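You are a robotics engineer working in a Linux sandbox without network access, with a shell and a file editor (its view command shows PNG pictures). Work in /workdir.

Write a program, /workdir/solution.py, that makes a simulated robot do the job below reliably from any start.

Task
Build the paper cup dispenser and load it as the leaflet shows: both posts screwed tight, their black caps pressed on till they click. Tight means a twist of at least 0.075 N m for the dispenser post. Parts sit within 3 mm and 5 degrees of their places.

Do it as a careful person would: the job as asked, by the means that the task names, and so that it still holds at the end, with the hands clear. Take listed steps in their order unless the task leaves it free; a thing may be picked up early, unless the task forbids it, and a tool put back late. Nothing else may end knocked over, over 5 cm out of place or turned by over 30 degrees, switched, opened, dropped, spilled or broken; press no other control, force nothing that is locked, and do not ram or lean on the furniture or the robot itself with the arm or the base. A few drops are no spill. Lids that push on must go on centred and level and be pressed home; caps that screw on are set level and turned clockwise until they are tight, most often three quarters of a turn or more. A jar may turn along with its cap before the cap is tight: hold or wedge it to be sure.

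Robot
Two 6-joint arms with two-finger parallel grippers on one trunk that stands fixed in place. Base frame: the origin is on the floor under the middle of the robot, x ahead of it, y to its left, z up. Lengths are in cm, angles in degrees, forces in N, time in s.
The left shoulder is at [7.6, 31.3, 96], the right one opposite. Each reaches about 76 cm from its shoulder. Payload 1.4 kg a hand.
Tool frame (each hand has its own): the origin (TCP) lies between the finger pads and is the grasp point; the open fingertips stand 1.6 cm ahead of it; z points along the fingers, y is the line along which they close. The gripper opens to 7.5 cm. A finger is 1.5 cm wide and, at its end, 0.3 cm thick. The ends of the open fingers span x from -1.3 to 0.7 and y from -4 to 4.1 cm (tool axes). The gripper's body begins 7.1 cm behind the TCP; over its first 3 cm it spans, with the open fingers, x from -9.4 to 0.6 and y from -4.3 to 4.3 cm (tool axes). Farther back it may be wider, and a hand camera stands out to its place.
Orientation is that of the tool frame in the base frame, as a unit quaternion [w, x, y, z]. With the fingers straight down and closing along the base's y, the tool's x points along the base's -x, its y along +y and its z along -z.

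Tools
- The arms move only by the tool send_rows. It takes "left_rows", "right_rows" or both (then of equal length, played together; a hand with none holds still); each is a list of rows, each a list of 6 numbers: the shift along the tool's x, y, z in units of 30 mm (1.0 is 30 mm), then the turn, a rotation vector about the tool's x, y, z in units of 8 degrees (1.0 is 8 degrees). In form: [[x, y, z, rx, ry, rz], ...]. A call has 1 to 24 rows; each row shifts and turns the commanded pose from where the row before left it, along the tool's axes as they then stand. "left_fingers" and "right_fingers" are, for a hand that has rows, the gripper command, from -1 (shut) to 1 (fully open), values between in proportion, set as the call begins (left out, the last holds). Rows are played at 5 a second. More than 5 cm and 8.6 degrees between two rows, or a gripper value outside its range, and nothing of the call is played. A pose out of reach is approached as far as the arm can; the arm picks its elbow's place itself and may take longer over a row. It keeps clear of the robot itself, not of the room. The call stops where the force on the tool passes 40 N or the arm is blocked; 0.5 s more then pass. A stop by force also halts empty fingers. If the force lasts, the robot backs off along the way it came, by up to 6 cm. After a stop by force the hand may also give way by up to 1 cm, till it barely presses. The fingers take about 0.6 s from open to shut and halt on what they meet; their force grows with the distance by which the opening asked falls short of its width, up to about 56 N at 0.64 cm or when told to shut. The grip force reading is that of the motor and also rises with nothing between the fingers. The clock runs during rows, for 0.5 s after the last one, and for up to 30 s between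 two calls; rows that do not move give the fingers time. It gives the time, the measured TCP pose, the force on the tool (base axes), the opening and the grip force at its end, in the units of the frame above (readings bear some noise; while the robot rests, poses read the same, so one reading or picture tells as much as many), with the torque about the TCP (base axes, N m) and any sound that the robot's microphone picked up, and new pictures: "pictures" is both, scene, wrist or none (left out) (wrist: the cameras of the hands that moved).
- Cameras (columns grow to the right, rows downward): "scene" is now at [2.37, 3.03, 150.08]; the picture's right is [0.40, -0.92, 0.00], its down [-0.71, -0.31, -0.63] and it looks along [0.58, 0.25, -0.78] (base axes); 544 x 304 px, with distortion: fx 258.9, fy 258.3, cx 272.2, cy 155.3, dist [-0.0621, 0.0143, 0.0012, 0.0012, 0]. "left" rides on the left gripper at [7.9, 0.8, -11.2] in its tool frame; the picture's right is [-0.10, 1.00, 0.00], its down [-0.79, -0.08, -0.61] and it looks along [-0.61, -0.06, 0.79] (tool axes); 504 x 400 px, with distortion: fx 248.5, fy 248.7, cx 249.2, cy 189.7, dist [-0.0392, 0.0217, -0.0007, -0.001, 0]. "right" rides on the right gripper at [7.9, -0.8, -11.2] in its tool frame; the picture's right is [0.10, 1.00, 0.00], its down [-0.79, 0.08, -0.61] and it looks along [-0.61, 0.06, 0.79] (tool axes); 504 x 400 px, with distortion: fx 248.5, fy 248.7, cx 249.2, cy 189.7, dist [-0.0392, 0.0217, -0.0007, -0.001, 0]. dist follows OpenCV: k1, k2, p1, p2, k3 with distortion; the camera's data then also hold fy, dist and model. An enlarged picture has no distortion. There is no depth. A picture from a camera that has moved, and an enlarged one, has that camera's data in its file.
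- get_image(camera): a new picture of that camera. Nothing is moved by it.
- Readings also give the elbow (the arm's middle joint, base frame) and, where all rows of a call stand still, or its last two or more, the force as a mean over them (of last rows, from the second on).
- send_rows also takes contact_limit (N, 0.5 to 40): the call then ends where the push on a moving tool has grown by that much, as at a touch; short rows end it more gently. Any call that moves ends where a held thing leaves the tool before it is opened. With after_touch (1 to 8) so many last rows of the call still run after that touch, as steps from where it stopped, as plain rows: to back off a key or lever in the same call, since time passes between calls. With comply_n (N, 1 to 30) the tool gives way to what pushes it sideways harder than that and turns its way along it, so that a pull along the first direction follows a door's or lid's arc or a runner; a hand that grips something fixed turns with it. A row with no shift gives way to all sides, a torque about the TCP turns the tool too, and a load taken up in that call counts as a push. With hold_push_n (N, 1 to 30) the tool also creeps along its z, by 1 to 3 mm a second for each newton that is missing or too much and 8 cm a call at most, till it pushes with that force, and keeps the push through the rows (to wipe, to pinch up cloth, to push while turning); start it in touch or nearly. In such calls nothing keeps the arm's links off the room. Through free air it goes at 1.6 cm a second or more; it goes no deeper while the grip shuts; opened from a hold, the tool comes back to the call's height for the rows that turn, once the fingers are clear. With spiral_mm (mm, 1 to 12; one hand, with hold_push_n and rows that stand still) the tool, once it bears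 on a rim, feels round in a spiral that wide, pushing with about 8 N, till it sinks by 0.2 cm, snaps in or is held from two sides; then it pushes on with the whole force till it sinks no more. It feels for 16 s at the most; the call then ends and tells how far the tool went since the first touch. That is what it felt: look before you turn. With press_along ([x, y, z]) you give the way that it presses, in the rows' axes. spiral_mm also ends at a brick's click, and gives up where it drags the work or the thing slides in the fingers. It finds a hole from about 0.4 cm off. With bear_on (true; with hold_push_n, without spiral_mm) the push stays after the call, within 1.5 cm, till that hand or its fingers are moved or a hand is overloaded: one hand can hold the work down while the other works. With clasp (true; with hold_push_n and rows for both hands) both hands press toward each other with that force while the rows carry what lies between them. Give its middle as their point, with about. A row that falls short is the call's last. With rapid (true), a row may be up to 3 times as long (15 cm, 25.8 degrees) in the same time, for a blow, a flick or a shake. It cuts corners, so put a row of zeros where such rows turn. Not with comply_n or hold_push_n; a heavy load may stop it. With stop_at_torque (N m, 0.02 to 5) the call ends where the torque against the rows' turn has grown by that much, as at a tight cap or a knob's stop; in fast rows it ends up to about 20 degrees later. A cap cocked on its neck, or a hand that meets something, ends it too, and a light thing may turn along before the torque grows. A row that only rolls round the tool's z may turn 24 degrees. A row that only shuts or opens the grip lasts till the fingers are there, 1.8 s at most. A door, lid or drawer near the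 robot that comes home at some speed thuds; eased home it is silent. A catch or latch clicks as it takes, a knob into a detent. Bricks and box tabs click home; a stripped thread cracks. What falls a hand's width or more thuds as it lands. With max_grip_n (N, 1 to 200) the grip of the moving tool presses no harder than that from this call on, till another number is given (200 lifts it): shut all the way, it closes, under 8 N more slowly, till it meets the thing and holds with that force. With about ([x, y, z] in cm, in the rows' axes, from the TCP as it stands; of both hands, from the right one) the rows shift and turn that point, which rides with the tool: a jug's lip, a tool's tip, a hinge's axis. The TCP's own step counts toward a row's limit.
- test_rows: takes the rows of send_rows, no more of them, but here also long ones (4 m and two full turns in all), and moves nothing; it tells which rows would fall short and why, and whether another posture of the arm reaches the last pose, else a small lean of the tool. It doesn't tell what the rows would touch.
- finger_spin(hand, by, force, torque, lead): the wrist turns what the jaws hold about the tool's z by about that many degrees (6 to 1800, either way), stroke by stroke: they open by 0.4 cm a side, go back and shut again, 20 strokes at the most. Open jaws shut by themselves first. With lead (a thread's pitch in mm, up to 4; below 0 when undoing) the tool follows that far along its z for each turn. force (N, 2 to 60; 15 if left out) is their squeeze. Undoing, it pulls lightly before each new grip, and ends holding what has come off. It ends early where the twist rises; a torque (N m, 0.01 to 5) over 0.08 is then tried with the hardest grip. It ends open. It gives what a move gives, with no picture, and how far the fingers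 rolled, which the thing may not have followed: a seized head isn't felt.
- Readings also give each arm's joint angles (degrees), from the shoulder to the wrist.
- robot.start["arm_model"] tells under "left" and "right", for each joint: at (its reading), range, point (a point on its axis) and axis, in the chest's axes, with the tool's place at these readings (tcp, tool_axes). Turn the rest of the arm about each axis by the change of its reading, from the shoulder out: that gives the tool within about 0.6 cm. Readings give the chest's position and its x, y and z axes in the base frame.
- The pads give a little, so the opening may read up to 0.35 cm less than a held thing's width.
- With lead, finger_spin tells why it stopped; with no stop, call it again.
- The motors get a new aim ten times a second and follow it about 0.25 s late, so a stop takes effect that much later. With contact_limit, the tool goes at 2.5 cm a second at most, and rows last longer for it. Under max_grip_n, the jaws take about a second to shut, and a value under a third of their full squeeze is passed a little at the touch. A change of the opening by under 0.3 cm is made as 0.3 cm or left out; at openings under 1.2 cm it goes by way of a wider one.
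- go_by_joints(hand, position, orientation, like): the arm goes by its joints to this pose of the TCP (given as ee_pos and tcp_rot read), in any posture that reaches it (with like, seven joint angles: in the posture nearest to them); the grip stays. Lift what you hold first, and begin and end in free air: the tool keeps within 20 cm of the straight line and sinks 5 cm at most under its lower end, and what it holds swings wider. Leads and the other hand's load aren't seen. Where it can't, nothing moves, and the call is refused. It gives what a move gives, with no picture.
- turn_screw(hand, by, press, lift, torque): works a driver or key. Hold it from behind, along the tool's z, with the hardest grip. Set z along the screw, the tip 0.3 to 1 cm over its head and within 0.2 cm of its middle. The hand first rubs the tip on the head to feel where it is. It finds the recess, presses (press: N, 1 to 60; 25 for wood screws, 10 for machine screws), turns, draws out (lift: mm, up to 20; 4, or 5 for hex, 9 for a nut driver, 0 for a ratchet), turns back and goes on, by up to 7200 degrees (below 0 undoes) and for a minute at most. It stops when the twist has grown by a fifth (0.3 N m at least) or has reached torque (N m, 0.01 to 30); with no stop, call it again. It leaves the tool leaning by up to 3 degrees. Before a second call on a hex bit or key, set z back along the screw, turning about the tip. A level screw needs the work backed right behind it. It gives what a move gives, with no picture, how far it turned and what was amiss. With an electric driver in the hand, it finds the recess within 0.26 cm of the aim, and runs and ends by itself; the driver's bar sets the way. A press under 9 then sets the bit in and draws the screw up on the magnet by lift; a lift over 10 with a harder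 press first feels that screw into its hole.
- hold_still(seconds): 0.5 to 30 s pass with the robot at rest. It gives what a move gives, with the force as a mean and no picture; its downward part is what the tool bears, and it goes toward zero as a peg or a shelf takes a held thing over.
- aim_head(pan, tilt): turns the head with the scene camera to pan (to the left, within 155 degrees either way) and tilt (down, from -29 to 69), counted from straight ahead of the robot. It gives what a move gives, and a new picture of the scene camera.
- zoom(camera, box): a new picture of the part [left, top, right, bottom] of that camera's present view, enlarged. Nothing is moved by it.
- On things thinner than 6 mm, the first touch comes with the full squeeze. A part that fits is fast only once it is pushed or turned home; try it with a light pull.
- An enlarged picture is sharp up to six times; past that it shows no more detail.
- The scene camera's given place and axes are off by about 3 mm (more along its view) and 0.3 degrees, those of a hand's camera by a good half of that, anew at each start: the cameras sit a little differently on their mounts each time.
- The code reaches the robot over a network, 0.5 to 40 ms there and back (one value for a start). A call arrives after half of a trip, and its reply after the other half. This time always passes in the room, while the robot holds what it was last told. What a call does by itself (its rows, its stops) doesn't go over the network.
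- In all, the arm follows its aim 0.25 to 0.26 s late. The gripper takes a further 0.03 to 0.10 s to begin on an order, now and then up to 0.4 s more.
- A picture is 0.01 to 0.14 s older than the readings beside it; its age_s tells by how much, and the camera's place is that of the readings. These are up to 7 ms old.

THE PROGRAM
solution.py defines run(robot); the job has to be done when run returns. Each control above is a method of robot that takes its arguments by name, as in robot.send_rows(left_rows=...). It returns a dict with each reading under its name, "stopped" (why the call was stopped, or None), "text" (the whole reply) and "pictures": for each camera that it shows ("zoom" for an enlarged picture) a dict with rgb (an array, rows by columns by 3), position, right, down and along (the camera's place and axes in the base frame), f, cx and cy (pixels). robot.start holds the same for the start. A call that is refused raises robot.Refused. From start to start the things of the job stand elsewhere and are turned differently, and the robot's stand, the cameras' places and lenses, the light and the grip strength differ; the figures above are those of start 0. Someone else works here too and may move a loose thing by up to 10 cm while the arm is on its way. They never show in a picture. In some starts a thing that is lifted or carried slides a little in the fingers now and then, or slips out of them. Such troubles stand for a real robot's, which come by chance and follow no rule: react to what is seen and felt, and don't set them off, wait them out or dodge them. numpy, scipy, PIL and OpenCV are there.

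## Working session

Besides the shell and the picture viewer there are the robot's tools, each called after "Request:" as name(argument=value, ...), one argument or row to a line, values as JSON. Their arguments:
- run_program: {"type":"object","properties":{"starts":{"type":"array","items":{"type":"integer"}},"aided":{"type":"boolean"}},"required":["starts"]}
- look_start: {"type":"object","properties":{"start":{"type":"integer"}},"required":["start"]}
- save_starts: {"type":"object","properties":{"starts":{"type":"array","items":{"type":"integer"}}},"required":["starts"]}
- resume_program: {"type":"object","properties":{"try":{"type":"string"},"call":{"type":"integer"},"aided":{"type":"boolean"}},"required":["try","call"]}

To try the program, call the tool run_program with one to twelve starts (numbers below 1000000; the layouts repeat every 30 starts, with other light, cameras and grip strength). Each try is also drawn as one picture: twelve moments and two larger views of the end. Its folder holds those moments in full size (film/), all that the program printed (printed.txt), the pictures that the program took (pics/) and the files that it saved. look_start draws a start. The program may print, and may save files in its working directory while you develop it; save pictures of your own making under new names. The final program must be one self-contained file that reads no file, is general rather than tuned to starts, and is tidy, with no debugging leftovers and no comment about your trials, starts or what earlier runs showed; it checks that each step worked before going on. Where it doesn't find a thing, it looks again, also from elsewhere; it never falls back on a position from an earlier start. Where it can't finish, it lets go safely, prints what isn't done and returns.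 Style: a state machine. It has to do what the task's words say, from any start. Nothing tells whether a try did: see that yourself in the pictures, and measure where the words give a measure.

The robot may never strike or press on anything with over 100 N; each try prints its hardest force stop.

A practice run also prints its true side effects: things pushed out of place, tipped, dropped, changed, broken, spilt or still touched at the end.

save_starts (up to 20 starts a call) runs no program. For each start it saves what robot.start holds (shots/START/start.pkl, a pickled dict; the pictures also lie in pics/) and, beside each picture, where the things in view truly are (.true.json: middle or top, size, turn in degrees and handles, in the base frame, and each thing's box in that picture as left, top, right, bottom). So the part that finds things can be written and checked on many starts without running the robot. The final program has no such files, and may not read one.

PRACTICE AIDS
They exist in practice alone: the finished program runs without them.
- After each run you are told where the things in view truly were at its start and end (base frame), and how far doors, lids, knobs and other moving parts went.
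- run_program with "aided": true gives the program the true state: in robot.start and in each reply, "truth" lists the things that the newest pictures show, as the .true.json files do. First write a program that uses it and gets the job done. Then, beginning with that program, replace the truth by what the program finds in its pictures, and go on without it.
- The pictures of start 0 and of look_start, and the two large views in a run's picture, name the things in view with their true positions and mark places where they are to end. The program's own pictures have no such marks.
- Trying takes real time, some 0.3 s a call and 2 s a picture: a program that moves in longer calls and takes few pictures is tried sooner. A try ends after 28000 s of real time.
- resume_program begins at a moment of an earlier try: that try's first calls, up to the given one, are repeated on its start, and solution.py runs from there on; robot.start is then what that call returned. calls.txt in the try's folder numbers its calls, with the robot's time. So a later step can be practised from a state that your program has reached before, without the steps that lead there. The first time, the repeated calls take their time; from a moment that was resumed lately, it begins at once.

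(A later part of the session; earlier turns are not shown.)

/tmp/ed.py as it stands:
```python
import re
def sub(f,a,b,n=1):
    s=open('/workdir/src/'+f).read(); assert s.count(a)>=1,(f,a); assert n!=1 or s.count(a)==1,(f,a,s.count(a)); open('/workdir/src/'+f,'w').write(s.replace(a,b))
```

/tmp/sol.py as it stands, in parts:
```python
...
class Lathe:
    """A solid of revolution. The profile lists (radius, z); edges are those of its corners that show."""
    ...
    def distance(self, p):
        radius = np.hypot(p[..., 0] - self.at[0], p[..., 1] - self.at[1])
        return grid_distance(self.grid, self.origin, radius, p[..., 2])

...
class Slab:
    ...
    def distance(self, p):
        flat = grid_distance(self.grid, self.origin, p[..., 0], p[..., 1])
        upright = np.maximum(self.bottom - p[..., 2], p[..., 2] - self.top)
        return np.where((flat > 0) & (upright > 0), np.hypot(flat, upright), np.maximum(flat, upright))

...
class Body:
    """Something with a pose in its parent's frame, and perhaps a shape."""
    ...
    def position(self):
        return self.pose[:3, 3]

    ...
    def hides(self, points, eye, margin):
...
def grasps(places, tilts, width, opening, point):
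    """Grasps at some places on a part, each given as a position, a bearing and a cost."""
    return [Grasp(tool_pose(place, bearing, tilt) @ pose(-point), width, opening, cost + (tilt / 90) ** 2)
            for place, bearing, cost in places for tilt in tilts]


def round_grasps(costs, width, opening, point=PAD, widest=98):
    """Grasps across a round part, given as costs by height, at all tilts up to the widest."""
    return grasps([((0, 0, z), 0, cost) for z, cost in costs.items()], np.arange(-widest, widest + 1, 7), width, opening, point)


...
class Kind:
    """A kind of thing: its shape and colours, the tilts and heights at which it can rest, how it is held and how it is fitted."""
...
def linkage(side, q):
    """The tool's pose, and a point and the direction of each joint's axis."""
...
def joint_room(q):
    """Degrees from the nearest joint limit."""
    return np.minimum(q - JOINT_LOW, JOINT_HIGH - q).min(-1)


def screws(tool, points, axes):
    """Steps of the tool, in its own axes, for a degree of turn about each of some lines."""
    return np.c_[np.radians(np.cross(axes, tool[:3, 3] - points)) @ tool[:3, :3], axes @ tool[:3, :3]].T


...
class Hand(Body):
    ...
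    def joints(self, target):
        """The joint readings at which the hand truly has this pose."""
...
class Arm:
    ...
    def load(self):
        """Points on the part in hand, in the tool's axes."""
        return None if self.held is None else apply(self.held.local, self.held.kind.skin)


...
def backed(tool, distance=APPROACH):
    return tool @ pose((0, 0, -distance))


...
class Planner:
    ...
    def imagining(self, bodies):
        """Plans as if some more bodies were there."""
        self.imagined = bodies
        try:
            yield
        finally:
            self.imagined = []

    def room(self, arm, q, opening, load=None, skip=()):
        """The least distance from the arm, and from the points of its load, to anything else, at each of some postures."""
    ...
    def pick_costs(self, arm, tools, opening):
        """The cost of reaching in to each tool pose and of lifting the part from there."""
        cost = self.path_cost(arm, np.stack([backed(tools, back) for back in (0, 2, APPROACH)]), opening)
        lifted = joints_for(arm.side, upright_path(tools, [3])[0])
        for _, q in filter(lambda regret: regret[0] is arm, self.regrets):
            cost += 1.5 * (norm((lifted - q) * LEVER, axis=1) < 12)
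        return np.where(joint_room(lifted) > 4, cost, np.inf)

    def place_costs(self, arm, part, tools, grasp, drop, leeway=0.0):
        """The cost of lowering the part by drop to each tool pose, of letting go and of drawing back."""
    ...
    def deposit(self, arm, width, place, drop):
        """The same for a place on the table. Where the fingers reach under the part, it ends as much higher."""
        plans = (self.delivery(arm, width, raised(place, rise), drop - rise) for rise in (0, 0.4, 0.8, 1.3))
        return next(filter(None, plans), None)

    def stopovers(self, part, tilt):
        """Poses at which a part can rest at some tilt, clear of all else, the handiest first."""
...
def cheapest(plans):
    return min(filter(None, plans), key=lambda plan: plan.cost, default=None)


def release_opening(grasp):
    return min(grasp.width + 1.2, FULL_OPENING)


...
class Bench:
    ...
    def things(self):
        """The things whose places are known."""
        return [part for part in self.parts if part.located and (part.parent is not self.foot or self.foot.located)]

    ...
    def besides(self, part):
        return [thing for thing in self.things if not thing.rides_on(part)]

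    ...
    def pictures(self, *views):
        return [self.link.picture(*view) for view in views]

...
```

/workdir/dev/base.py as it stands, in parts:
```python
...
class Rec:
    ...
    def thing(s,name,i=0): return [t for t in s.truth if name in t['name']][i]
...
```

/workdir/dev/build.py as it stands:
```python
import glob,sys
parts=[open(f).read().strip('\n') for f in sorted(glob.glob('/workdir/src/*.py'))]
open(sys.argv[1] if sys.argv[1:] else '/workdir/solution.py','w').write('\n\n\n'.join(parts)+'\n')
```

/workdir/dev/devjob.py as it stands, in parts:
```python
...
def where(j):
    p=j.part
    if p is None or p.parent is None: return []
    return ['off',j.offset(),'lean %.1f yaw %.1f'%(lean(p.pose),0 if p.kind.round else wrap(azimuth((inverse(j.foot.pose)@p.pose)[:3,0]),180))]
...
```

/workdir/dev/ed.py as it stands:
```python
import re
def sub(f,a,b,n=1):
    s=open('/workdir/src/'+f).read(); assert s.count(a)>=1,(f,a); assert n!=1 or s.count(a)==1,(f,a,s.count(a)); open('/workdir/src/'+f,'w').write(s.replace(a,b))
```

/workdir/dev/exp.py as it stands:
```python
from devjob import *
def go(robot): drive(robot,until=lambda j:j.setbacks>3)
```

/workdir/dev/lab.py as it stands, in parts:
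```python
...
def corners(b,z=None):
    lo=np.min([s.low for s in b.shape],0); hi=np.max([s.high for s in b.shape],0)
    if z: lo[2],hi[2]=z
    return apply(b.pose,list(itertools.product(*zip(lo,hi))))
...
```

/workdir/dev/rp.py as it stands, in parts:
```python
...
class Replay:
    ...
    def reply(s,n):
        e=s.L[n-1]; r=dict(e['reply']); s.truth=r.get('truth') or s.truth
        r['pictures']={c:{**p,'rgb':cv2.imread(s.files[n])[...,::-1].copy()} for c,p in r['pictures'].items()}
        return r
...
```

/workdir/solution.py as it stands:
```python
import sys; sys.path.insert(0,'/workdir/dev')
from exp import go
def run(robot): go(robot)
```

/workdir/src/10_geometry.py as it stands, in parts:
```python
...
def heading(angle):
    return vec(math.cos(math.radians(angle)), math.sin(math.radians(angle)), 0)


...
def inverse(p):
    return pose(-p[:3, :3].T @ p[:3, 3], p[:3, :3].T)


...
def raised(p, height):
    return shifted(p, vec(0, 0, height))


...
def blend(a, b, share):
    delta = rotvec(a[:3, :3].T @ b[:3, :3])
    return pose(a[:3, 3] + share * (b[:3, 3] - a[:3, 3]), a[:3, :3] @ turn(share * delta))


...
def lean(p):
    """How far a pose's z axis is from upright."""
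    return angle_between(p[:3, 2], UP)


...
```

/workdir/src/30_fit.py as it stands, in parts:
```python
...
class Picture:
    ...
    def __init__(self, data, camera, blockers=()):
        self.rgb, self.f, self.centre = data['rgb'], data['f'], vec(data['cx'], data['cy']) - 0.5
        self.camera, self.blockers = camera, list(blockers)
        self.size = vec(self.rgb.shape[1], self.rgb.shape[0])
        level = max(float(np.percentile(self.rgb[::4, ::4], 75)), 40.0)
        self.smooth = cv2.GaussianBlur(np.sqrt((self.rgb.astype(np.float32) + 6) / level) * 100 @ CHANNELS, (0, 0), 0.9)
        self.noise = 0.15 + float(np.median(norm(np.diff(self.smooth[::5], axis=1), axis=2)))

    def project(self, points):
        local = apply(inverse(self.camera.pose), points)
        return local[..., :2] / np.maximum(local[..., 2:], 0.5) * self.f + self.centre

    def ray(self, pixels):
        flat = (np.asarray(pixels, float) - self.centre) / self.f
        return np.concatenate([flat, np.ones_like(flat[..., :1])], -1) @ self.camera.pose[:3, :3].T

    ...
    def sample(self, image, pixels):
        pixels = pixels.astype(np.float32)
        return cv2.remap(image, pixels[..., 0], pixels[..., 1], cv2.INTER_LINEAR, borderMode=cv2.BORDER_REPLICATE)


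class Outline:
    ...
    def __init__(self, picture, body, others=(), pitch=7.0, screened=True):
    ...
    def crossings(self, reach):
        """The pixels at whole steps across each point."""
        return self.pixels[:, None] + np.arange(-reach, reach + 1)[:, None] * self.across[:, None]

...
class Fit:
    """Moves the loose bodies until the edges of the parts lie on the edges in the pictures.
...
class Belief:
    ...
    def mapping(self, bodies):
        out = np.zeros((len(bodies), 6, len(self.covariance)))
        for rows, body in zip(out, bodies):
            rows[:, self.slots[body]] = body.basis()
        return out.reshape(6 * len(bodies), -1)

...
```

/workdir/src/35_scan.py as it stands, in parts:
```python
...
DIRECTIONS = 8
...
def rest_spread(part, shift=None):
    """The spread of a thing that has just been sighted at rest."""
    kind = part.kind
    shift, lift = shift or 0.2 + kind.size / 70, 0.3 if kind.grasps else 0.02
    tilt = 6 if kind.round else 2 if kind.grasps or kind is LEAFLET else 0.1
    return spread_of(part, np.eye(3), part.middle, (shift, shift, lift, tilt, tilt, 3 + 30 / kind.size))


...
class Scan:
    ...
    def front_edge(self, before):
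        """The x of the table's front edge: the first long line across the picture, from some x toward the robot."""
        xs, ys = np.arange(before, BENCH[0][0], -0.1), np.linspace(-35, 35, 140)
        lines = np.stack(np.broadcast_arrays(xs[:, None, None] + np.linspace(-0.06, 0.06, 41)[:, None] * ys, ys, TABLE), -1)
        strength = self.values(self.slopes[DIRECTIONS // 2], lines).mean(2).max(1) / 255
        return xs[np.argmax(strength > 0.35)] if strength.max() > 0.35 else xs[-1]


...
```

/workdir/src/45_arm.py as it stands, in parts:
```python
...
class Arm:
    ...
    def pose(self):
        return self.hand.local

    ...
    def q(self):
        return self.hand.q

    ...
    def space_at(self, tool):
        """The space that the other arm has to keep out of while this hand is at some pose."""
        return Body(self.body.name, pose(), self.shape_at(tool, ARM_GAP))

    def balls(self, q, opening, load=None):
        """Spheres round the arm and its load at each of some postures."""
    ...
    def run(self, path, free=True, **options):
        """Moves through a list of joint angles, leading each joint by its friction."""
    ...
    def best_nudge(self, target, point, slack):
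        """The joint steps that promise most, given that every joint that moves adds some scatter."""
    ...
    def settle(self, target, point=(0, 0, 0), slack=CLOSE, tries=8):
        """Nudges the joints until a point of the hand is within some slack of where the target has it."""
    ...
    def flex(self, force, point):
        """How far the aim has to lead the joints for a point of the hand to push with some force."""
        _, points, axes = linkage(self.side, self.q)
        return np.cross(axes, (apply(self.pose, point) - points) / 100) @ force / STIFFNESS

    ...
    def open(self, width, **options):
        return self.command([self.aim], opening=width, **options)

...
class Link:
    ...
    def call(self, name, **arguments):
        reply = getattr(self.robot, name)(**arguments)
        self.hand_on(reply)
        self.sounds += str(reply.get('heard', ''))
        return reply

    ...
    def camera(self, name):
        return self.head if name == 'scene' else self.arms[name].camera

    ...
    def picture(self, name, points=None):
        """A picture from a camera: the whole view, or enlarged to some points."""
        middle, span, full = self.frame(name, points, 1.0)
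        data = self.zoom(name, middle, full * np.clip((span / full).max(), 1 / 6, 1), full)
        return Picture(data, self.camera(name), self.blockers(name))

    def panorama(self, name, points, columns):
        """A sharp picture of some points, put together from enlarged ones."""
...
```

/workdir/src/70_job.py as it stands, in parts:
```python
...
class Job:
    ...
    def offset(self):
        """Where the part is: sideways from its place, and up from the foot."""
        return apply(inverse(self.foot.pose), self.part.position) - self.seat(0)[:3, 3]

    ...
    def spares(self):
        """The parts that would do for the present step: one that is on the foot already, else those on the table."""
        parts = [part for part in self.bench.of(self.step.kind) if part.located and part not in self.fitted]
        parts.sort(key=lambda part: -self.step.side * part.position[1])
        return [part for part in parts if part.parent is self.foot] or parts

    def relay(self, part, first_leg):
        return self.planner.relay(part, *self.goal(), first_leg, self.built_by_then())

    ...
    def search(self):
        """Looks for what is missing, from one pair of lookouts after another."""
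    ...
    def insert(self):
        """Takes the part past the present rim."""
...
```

```bash
cd /workdir; cp -r src /tmp/src_before; cat > t.py <<'E'
R={
('20_shapes',81):'''    """A clear tube. Only edges with both their faces to one side show, and they all run with that side alike."""''',
('20_shapes',139):'''        distances = [(cdist(batch, self.balls[:, :3]) - self.balls[:, 3]).min(1) for batch in batches]
        return np.concatenate(distances).reshape(p.shape[:-1])''',
('25_parts',6):'''# The points of the tool that take long, short and low things.
PAD, FINGERTIP, NAIL = vec(0, 0, 0), vec(0.15, 0, 0.9), vec(0.15, 0, 1.2)''',
('25_parts',38):'''    places = [((0, 0, z), 0, cost) for z, cost in costs.items()]
    return grasps(places, np.arange(-widest, widest + 1, 7), width, opening, point)''',
('25_parts',69):'''    """A kind of thing: its shape and colours, the tilts and heights at which it rests, how it is held and fitted."""''',
('25_parts',71):'''    def __init__(self, name, shape, colours, tilts=(0,), lifts=(0,), count=1, flips=False,
                 holds=(), grip=0, fitting=None):''',
('25_parts',96):'''        count = 1 if level and self.round else int(math.radians(span) * self.size / step)
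        return np.linspace(0, span, count, endpoint=False)''',
('25_parts',102):'''POST = Kind('post',
            [Lathe([(0, 0), (0.9, 0), (0.9, 7.2), (0.6, 7.2), (0.6, 16.4), (0.4, 16.4), (0.4, 18.6), (0, 18.6)])],''',
('25_parts',109):'''COLLAR = Kind('collar', [Lathe([(2.3, 0), (2.55, 0), (2.55, 0.8), (3.05, 0.8), (3.05, 2.2), (2.8, 2.2), (2.8, 1.2),
                                (2.3, 1.2)])],''',
('25_parts',115):'''            holds=round_grasps({5.5: 0.2, 7.0: 0, 8.2: 0, 9.0: 0.3}, 5.5, 7.5), grip=20,
            fitting=Fitting([Rim(10.6)], 10.1, 9.6, 9.6))''',
('25_parts',118):'''CAP = Kind('cap', [Lathe([(0.42, 0), (0.85, 0), (0.85, 1.64), (0.5, 2), (0, 2), (0, 1.4), (0.42, 1.4)],
                         edges=(0, 1, 2, 3))],''',
('25_parts',122):'''CUPS = Kind('cups', [Lathe([(0, 0), (1.65, 0), (2.25, 4.3), (2.42, 4.3), (2.42, 11.2), (2.2, 11.2), (1.6, 7), (0, 7)],
                           edges=(1, 3, 4, 5))],''',
('25_parts',124):'''            holds=round_grasps({7.0: 0.6, 8.6: 0.3, 10.0: 0}, 4.84, 7.2)
            + round_grasps({5.6: 1}, 4.84, 7.2, widest=154), grip=12,''',
('25_parts',126):'''LID = Kind('lid', [Lathe([(0, 0), (2.48, 0), (2.48, 0.7), (2.75, 0.7), (2.75, 1), (0.68, 1.3), (0.68, 1.8),
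                          (0.85, 1.8), (0.85, 2.8), (0, 2.8)],''',
('30_fit',3):'''# Brightness and two hues, which bear less noise.
CHANNELS = np.float32([[0.58, -1.8, -1.0], [0.58, 1.8, -1.0], [0.58, 0, 2.0]])''',
('30_fit',80):'''        pixels = self.crossings(reach)
        return np.array([self.picture.sample(self.picture.smooth, pixels + k * self.along[:, None]) for k in shifts])''',
('30_fit',93):'''        lasting = np.clip((coarse[:, 8:-2] - coarse[:, 2:-8]) / 0.8, 0, 1)
        return 7.5 * np.maximum(fine[:, 6:-4] - fine[:, 4:-6], 0) * lasting''',
('30_fit',222):'''        jitter = np.diag(np.tile(self.JITTER, len(loose)) ** 2)
        variances, ways = np.linalg.eigh(mapping @ self.covariance @ mapping.T + jitter)''',
('35_scan',63):'''        scale = 0.125 / self.picture.noise
        dx, dy = (cv2.Sobel(self.picture.smooth, -1, *order, scale=scale) for order in ((1, 0), (0, 1)))''',
('35_scan',74):'''                far = eye + 150 * picture.ray(pixels.reshape(-1, 2))
                self.masks[body] = body.hides(far, eye, 0.1).reshape(pixels.shape[:2])''',
('35_scan',85):'''        pixels = np.clip(self.picture.project(points) + 0.5, 0, self.picture.size - 1).astype(int)
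        columns, rows = np.moveaxis(pixels, -1, 0)''',
('35_scan',113):'''        margin = 0.6 * self.picture.f / norm(part.middle - self.picture.camera.position)
        around = corners[(corners @ ways.T).argmax(0)] + ways * margin''',
('35_scan',121):'''        angles = np.arctan2(outline.across[:, 1], outline.across[:, 0])
        ways = np.rint(angles * DIRECTIONS / np.pi).astype(int) % DIRECTIONS''',
('35_scan',148):'''        slanted = xs[:, None, None] + np.linspace(-0.06, 0.06, 41)[:, None] * ys
        lines = np.stack(np.broadcast_arrays(slanted, ys, TABLE), -1)''',
('35_scan',183):'''        fit = Fit(self.pictures, [part], [part], rest_spread(part), self.known)
        scans = dict(zip(self.pictures, self.scans))''',
('35_scan',219):'''        near = norm(middles - part.middle, axis=1) < 0.3 + share * part.kind.size
        alike = near & (axes @ axis > math.cos(math.radians(angle)))''',
('45_arm',16):'''# Sections of a finger, as z, least x and thickness.
FINGER = np.array([(1.6, 0, 0.17), (-1.2, -2.8, 0.66), (-4.5, -8.3, 2.0), (-6.3, -9, 2.6), (-7.3, -9, 2.3)])''',
('45_arm',78):'''        self.opening = reply[self.side + '_gripper_width']''',
('45_arm',191):'''            bias = np.clip(self.aim - self.q - self.lead, self.bias - 0.2, self.bias + 0.2)
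            self.bias = np.where(steps != 0, bias, self.bias)''',
('45_arm',200):'''        """Sinks with a point over its target and tells whether it got there. With a slack, it steers on the way."""''',
('45_arm',205):'''            steps = None
            if slack is not None:
                steps, _ = self.best_nudge(raised(target, height - 0.25), point, slack * (1.5, 1.5, 0.3, 1, 1, 1))''',
('45_arm',208):'''                path = [self.hand.joints(raised(target, height - owed - share * stride)) for share in (0.5, 1)]
                self.run(path, free=False)''',
('45_arm',221):'''        """Pushes a point of the hand sideways, round and round and ever harder, so that a part finds its hole."""''',
('45_arm',223):'''        upright = self.pose[2, :3]
        spin = np.r_[np.radians(np.cross(point, upright)), upright]
        turning = np.linalg.solve(screws(*linkage(self.side, self.q)), spin)''',
('45_arm',224):'''        aims = [self.aim + s * (self.flex(force * heading(50 * k), point) + twist_too * math.sin(1.3 * k) * turning)
                for k, s in enumerate(share)]''',
('45_arm',296):'''        stretch = 1 + lens['dist'][0] * square + lens['dist'][1] * square ** 2
        pixels = flat * stretch * lens['f'] + (lens['cx'], lens['cy'])''',
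('45_arm',298):'''        margin = border * lens['f'] / max(local[:, 2].mean(), 2)
        return (pixels.min(0) + pixels.max(0)) / 2, np.ptp(pixels, axis=0) + 2 * margin, full''',
('45_arm',302):'''        window = np.r_[middle - size / 2, middle + size / 2].tolist()
        return self.call('zoom', camera=name, box=window)['pictures']['zoom']''',
('45_arm',329):'''        fades = [np.minimum(np.bartlett(count) * count / 40, 1) for count in tile['rgb'].shape[:2]]
        weight = 1e-3 + np.outer(*fades) ** 2''',
('50_planner',54):'''        """The least distance from the arm and the points of its load to anything else, at each of some postures."""''',
('50_planner',124):'''                pick = inverse(part.pose) @ picks[pick_costs.argmin()]
                best = Transfer(cost, part, arm, grasp, pick, places[place_costs.argmin()])''',
('50_planner',133):'''        best = costs.argmin()
        return Transfer(costs[best], part, arm, grasp, None, places[best]) if np.isfinite(costs[best]) else None''',
('50_planner',145):'''        others = [thing for thing in bench.besides(part)
                  if thing.kind is not BOARD and thing.parent in (None, bench.foot)]''',
('50_planner',147):'''        places.sort(key=lambda place: norm((place[:2, 3] - (40, 0)) * (1, 0.5)) + self.random.uniform(0, 20))
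        for place in places:''',
('50_planner',151):'''            elsewhere = norm(place[:2, 3] - part.position[:2]) > 1
            if level and elsewhere and all(thing.distance(skin).min() > 3 for thing in others):''',
('50_planner',174):'''        """Tool poses 4 degrees apart, clockwise round a post, and the indices of the given one and of a stroke's ends."""''',
('50_planner',260):'''        out = random.uniform(26, 46) * heading(q[0] + random.normal(0, 8))
        place = ARM_BASE[side] * (1, 1, 0) + out + UP * random.uniform(90, 114)''',
('60_bench',4):'''OVERVIEW = np.array([(x, y, z) for x, z, half in ((22, 73, 54), (80, 73, 56), (66, 93, 50))
                     for y in (-half, 0, half)], float)''',
('60_bench',5):'''SEEN, PLAIN = 0.26, 0.35  # the least support for a thing's edges if it is there, and if it is there beyond doubt''',
('60_bench',74):'''        wholes = self.pictures(*[(camera,) for camera in CAMERAS])
        panoramas = [self.panorama(camera) for camera in CAMERAS]''',
('60_bench',78):'''            nearest = min(thing.corners()[:, 0].min() for thing in self.things)
            self.front = self.front or search.scans[0].front_edge(nearest - 1)''',
('60_bench',152):'''        slides = np.diag((0.8, 0, 0.8, 0, 12, 0))[[0, 2, 4]]
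        steps = [np.zeros(6)] + [sign * step for sign in (-1, 1) for step in slides]''',
('60_bench',168):'''        heights = [0, 0.4, 0.8, *np.arange(1.4, fitting.rims[0].height - fitting.seat + 0.8, 0.8)]''',
('70_job',6):'''         Step(WHITE_PLATE, 0, 'white plate put on'),
         Step(CAP, 1, 'left cap pressed on'), Step(CAP, -1, 'right cap pressed on'),''',
('70_job',101):'''        room = self.planner.room(self.arm, q, release_opening(self.plan.grasp), skip=[self.part])
        free = (joint_room(q) > 3) & (room > 0.3)''',
('70_job',127):'''        return [Body(kind.name, pose((side * POST_SPAN, 0, kind.fitting.seat)), kind.shape, self.foot)
                for kind, side, _ in steps]''',
('70_job',204):'''        if plan is None:
            relays = [self.relay(part, functools.partial(self.planner.transfer, part)) for part in self.spares()]
            plan = cheapest(plans + relays)''',
('70_job',246):'''        caught = self.on_foot and self.offset()[2] < self.fitting.caught and lean(part.pose) < 5
        if caught and part.kind in (POST, CAP, LID):''',
('70_job',272):'''        slack = vec(0.3, 0.3, 0.3, 1.5, 1.5, 5)
        arm.settle(raised(place, 0.6) @ inverse(part.local), part.local[:3, 3], slack, tries=3)''',
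('70_job',290):'''        spaces = [arm.space_at(tool) for tool in (blend(arm.pose, lowest, 0.5), lowest, backed(lowest))]
        with self.planner.imagining(spaces):''',
('70_job',351):'''        straight = lean(part.pose) < 6 and norm(self.offset()[:2]) < 0.25 + 4 * self.rim.slack
        if straight and self.offset()[2] < past + 0.1:''',
('70_job',382):'''        """Turns the post until the full twist has ended two strokes at the thread's end, or six in a row."""''',
('70_job',491):'''            planner, part = self.planner, self.part
            places = [place for tilt in part.kind.tilts
                      for place in itertools.islice(planner.stopovers(part, tilt), 100)]''',
('70_job',492):'''            plans = (planner.deposit(self.arm, self.plan.grasp.width, place, 2.5) for place in places)
            plan = next(filter(None, plans), None)''',
}
import collections
F=collections.defaultdict(dict)
for (f,n),t in R.items(): F[f][n]=t
for f,d in F.items():
    L=open('src/%s.py'%f).read().split('\n')
    for n,t in d.items(): assert len(L[n-1])>120,(f,n); L[n-1]=t
    open('src/%s.py'%f,'w').write('\n'.join(L))
E
python t.py; awk 'length>120{print FILENAME":"FNR": "$0}' src/*.py; cd dev; OMP_NUM_THREADS=1 python -c "import lab; print('ok')"; cd ..; grep -n "lasting\|margin\b" src/35_scan.py src/45_arm.py src/30_fit.py; sed -n 1,40p dev/rp.py
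```

```text
src/45_arm.py:16: FINGER = np.array([(1.6, 0, 0.17), (-1.2, -2.8, 0.66), (-4.5, -8.3, 2.0), (-6.3, -9, 2.6), (-7.3, -9, 2.3)])  # z, least x, thickness
src/45_arm.py:191:             self.bias = np.where(steps != 0, np.clip(self.aim - self.q - self.lead, self.bias - 0.2, self.bias + 0.2), self.bias)
src/45_arm.py:200:         """Sinks with a point over its target and tells whether it got there. With a slack, it steers closely on the way."""
src/45_arm.py:205:             steps = None if slack is None else self.best_nudge(raised(target, height - 0.25), point, slack * (1.5, 1.5, 0.3, 1, 1, 1))[0]
src/45_arm.py:208:                 self.run([self.hand.joints(raised(target, height - owed - share * stride)) for share in (0.5, 1)], free=False)
src/45_arm.py:221:         """Pushes a point of the hand sideways, round and round and ever harder, so that what it holds finds its hole."""
src/45_arm.py:223:         turning = np.linalg.solve(screws(*linkage(self.side, self.q)), np.r_[np.cross(point, self.pose[2, :3]) * math.pi / 180, self.pose[2, :3]])
src/45_arm.py:224:         aims = [self.aim + s * (self.flex(force * heading(50 * k), point) + twist_too * math.sin(1.3 * k) * turning) for k, s in enumerate(share)]
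src/45_arm.py:296:         pixels = flat * (1 + lens['dist'][0] * square + lens['dist'][1] * square ** 2) * lens['f'] + (lens['cx'], lens['cy'])
src/45_arm.py:298:         return (pixels.min(0) + pixels.max(0)) / 2, np.ptp(pixels, axis=0) + 2 * border * lens['f'] / max(local[:, 2].mean(), 2), full
src/45_arm.py:302:         return self.call('zoom', camera=name, box=np.r_[middle - size / 2, middle + size / 2].tolist())['pictures']['zoom']
src/45_arm.py:329:         weight = 1e-3 + np.outer(*[np.minimum(np.bartlett(count) * count / 40, 1) for count in tile['rgb'].shape[:2]]) ** 2
src/50_planner.py:54:         """The least distance from the arm, and from the points of its load, to anything else, at each of some postures."""
src/50_planner.py:124:                 best = Transfer(cost, part, arm, grasp, inverse(part.pose) @ picks[pick_costs.argmin()], places[place_costs.argmin()])
src/50_planner.py:133:         return Transfer(costs.min(), part, arm, grasp, None, places[costs.argmin()]) if np.isfinite(costs.min()) else None
src/50_planner.py:145:         others = [thing for thing in bench.besides(part) if thing.kind is not BOARD and thing.parent in (None, bench.foot)]
src/50_planner.py:147:         for place in sorted(places, key=lambda place: norm((place[:2, 3] - (40, 0)) * (1, 0.5)) + self.random.uniform(0, 20)):
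src/50_planner.py:151:             if level and all(thing.distance(skin).min() > 3 for thing in others) and norm(place[:2, 3] - part.position[:2]) > 1:
src/50_planner.py:174:         """Tool poses 4 degrees apart, clockwise round a post; the index of the given one, and those of the best stroke's ends."""
src/50_planner.py:260:         place = ARM_BASE[side] * (1, 1, 0) + random.uniform(26, 46) * heading(q[0] + random.normal(0, 8)) + UP * random.uniform(90, 114)
src/60_bench.py:4: OVERVIEW = np.array([(x, y, z) for x, z, half in ((22, 73, 54), (80, 73, 56), (66, 93, 50)) for y in (-half, 0, half)], float)
src/60_bench.py:5: SEEN, PLAIN = 0.26, 0.35  # the support that a thing's edges have at least if it is there, and if it is there beyond doubt
src/60_bench.py:74:         wholes, panoramas = self.pictures(*[(camera,) for camera in CAMERAS]), [self.panorama(camera) for camera in CAMERAS]
src/60_bench.py:78:             self.front = self.front or search.scans[0].front_edge(min(thing.corners()[:, 0].min() for thing in self.things) - 1)
src/60_bench.py:152:         steps = [np.zeros(6)] + [sign * step for sign in (-1, 1) for step in np.diag((0.8, 0, 0.8, 0, 12, 0))[[0, 2, 4]]]
src/60_bench.py:168:         heights = [0] + [0.4 * step for step in range(1, 3)] + list(np.arange(1.4, fitting.rims[0].height - fitting.seat + 0.8, 0.8))
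src/70_job.py:6:          Step(WHITE_PLATE, 0, 'white plate put on'), Step(CAP, 1, 'left cap pressed on'), Step(CAP, -1, 'right cap pressed on'),
src/70_job.py:101:         free = (joint_room(q) > 3) & (self.planner.room(self.arm, q, release_opening(self.plan.grasp), skip=[self.part]) > 0.3)
src/70_job.py:127:         return [Body(kind.name, pose((side * POST_SPAN, 0, kind.fitting.seat)), kind.shape, self.foot) for kind, side, _ in steps]
src/70_job.py:204:         plan = plan or cheapest(plans + [self.relay(part, functools.partial(self.planner.transfer, part)) for part in self.spares()])
src/70_job.py:246:         if self.on_foot and part.kind in (POST, CAP, LID) and self.offset()[2] < self.fitting.caught and lean(part.pose) < 5:
src/70_job.py:272:         arm.settle(raised(place, 0.6) @ inverse(part.local), part.local[:3, 3], vec(0.3, 0.3, 0.3, 1.5, 1.5, 5), tries=3)
src/70_job.py:290:         with self.planner.imagining([arm.space_at(tool) for tool in (blend(arm.pose, lowest, 0.5), lowest, backed(lowest))]):
src/70_job.py:351:         if self.offset()[2] < past + 0.1 and lean(part.pose) < 6 and norm(self.offset()[:2]) < 0.25 + 4 * self.rim.slack:
src/70_job.py:382:         """Turns the post, stroke by stroke, until the full twist has ended two strokes at the thread's end, or six in a row."""
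src/70_job.py:491:             places = [place for tilt in self.part.kind.tilts for place in itertools.islice(self.planner.stopovers(self.part, tilt), 100)]
src/70_job.py:492:             plan = next(filter(None, (self.planner.deposit(self.arm, self.plan.grasp.width, place, 2.5) for place in places)), None)
ok
src/35_scan.py:116:        margin = 0.6 * self.picture.f / norm(part.middle - self.picture.camera.position)
src/35_scan.py:117:        around = corners[(corners @ ways.T).argmax(0)] + ways * margin
src/45_arm.py:34:    """Spheres, with some margin, round the palm, the gripper's motor, the camera and its bar."""
src/45_arm.py:90:    def shape_at(self, tool, margin=0.0):
src/45_arm.py:94:        return [Balls(group + (0, 0, 0, margin)) for group in (large, small)]
src/30_fit.py:95:        lasting = np.clip((coarse[:, 8:-2] - coarse[:, 2:-8]) / 0.8, 0, 1)
src/30_fit.py:96:        return 7.5 * np.maximum(fine[:, 6:-4] - fine[:, 4:-6], 0) * lasting
"""offline replay of a logged run from a checkpoint"""
from devjob import *
import __main__,devjob
class Replay:
    class Refused(Exception): pass
    def __init__(s,run,n):
        s.dir=glob.glob('/workdir/runs/%s*'%run)[0]; s.L=pickle.load(open(s.dir+'/log.pkl','rb'))['log']; s.n=n; s.truth=None
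        fs=sorted(glob.glob(s.dir+'/pics/*_zoom.png'),key=lambda f:int(f.split('/')[-1].split('_')[0])); ns=[k+1 for k,e in enumerate(s.L) if e['name']=='zoom']; assert len(fs)==len(ns),(len(fs),len(ns)); s.files=dict(zip(ns,fs))
    def reply(s,n):
        e=s.L[n-1]; r=dict(e['reply']); s.truth=r.get('truth') or s.truth
        r['pictures']={c:{**p,'rgb':cv2.imread(s.files[n])[...,::-1].copy()} for c,p in r['pictures'].items()}
        return r
    def __getattr__(s,name):
        def f(**k):
            s.n+=1; e=s.L[s.n-1]; assert e['name']==name and e['args'].get('camera')==k.get('camera'),(s.n,e['name'],name); return s.reply(s.n)
        return f
def cks(run,state): return [int(f.split('/ck_')[1][:4]) for f in sorted(glob.glob('/workdir/runs/%s*/ck_*_%s.pkl'%(run,state)))]
_L={}
class OldTransfer:
    def __new__(c,*a): return Transfer(*a) if len(a)==7 else Transfer(a[0],None,*a[1:])
class U(pickle.Unpickler):
    def find_class(s,m,n): return OldTransfer if n=='Transfer' else super().find_class(m,n)
def ck(run,n):
    j=U(open(sorted(glob.glob('/workdir/runs/%s*/ck_%04d_*.pkl'%(run,n)))[0],'rb')).load()
    if run not in _L: _L.clear(); _L[run]=Replay(run,n)
    j.link.robot=_L[run]; j.link.robot.n=n
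    for t in j.bench.parts: t.shape=t.kind.shape
    for a in j.arms.values():
        if not hasattr(a,'space'): a.space=a.space_at(a.pose); a.fell_short=False
    if not hasattr(j.planner,'random'): j.planner.random,j.planner.unrest=np.random.default_rng(0),0
    if not hasattr(j.planner,'regrets'): j.planner.regrets=[]
    if not hasattr(j.bench,'phantoms'): j.bench.phantoms=[]
    JOB[0]=j; return j
def true_axis(part):
    R=JOB[0].link.robot; ts=[t for t in R.truth if [v for a,v in KEY.items() if a in t['name']][-1:]==[part.kind]]
    if not ts: return None
    t=min(ts,key=lambda t:norm(t['centre']-part.middle)); return np.array(t['centre']),t['tilt']Traceback (most recent call last):
  File "/workdir/t.py", line 130, in <module>
    for n,t in d.items(): assert len(L[n-1])>120,(f,n); L[n-1]=t
                                 ^^^^^^^^^^^^^^^
AssertionError: ('45_arm', 78)
```

```bash
cd /workdir; sed -i "s/^for f,d in F.items():/for f,d in [x for x in F.items() if x[0]>'4']:/; s/assert len(L\[n-1\])>120,(f,n)/assert len(L[n-1])>120 or n==78,(f,n)/" t.py; python t.py; awk 'length>120{print FILENAME":"FNR": "$0}' src/*.py
python - <<'E'
import sys; sys.path.insert(0,'dev')
from ed import sub
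sub('50_planner.py','''"""Tool poses 4 degrees apart, clockwise round a post, and the indices of the given one and of a stroke's ends."""''','''"""Tool poses 4 degrees apart, clockwise round a post; the indices of the given one and of a stroke's ends."""''')
E
awk 'length>120{print FILENAME":"FNR": "$0}' src/*.py; cd dev; OMP_NUM_THREADS=1 python -c "import lab; print('ok')"; cd ..; diff -r /tmp/src_before src | grep -c '^[<>]'; cat dev/plantest.py; ls runs | tail -3; ls runs/029_start263 | grep -v -E '^(shot|ck_)'
```

```text
src/50_planner.py:179:         """Tool poses 4 degrees apart, clockwise round a post, and the indices of the given one and of a stroke's ends."""
ok
186
import sys; sys.path.insert(0,'/workdir/dev')
from lab import *
LAY=pickle.load(open('/workdir/dev/layouts.pkl','rb'))
class Fake:
    def aim_head(s,**k): return s.start
def setup(s):
    f=Fake(); f.start=pickle.load(open(f'/workdir/shots/{s}/start.pkl','rb')); job=Job(f); B=bodies(LAY[s]); bench=job.bench
    if sum(b.kind is POST for b in B)<2: p=[b for b in B if b.kind is POST][0]; B.append(Part(POST,shifted(p.pose,(0,-64,0))))
    if sum(b.kind is BOARD for b in B)<2: p=[b for b in B if b.kind is BOARD][0]; B.append(Part(BOARD,shifted(p.pose,(0,-50,0))))
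    for b in B:
        p=[p for p in bench.of(b.kind) if not p.located][0]; T=b.pose
        if b.kind is FOOT and T[1,0]<0: T=T@pose(rotation=turn_z(180))
        if lean(T)>3 and b.kind.round:
            Rm=T[:3,:3]
            if (Rm[0,2]>0)==(b.kind is CAP) or 5<lean(T)<80 and Rm[0,2]<0: T=pose(b.middle,turn_z(180)@Rm)@pose((0,0,-b.kind.height/2))
        bench.place(p,T,None,np.zeros((6,6)))
    bench.front=min(b.corners()[:,0].min() for b in B if b.kind is BOARD)-12
    for a in job.arms.values():
        T=mirrored(a,*LOOKOUTS[0]); a.body.shape,a.space=a.shape_at(T),a.space_at(T)
    bench.examine=lambda p:None
    return job
if __name__=='__main__':
  for s in (map(int,sys.argv[1:]) if sys.argv[1:] else range(30)):
    job=setup(s); out=[]; t0=time.time()
    for st in STEPS:
        try:
            while 1:
                nxt=job.look_ahead(); nxt==job.choose and job.choose(); t=job.plan; th=angle_between(t.grasp.tool[:3,2],-UP)*np.sign(t.grasp.tool[0,2])
                out.append('%s:%s%.1f/%d%s'%(job.part.name[:3],t.arm.side[0],t.cost,th,'' if job.plan.direct else '>>(%d,%d,%d)'%(*t.place[:2,3],lean(t.place))))
                if job.plan.direct: break
                job.part.put(raised(t.place,-0.05))
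        except Setback as e: out.append('**'+str(e)); job.part=[p for p in job.bench.of(st.kind) if p not in job.fitted][0]
        job.mount(st.kind.fitting.seat); job.fitted.append(job.part)
    print(s,job.foot.position[:2].round(),' '.join(out),'%.0fs'%(time.time()-t0),flush=True)
029_start259
029_start263
029_start268
calls.txt
film
film.png
log.pkl
pics
printed.txt
solution.py
trace.txt
```

```bash
cd /workdir; cat > dev/same.py <<'E'
"""replays a logged run through a built solution file and compares the calls"""
import sys,glob,pickle,cv2,numpy as np,importlib.util
spec=importlib.util.spec_from_file_location('sol',sys.argv[2]); sol=importlib.util.module_from_spec(spec); spec.loader.exec_module(sol)
d=glob.glob('/workdir/runs/%s*'%sys.argv[1])[0]; D=pickle.load(open(d+'/log.pkl','rb')); L=D['log']
fs=sorted(glob.glob(d+'/pics/*_zoom.png'),key=lambda f:int(f.split('/')[-1].split('_')[0])); files=dict(zip([k for k,e in enumerate(L) if e['name']=='zoom'],fs))
class R:
    class Refused(Exception): pass
    start=D['start']; n=0; worst=0
    def __getattr__(s,name):
        def f(**k):
            e=L[s.n]; assert e['name']==name and set(k)==set(e['args']),(s.n,name,e['name'])
            for a,v in k.items():
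                if not isinstance(v,str):
                    assert np.shape(v)==np.shape(e['args'][a]),(s.n,a); R.worst=max(R.worst,np.abs(np.subtract(v,e['args'][a])).max())
            assert R.worst<0.05,(s.n,R.worst)
            r=dict(e['reply']); r['pictures']={c:{**p,'rgb':cv2.imread(files[s.n])[...,::-1].copy() if s.n in files else D['start']['pictures'][c]['rgb']} for c,p in r['pictures'].items()}
            R.n+=1; return r
        return f
try: sol.run(R())
finally: print('calls',R.n,'of',len(L),'worst',R.worst)
E
python dev/build.py /tmp/sol.py; time OMP_NUM_THREADS=1 python dev/same.py 029_start256 /tmp/sol.py 2>&1 | tail -8
```

```text
Setback: a move was stopped in row 4 (right hand): the held thing left the tool.
Setback: the tube is not where it was.
Setback: the cap has not clicked.
The dispenser is built and loaded.
calls 1061 of 1061 worst 0
real	2m26.631s
user	2m26.377s
sys	0m0.403s
```

```bash
cd /workdir; python dev/build.py; cp solution.py dev/v1.py; wc -l solution.py
```

```text
2451 solution.py
```

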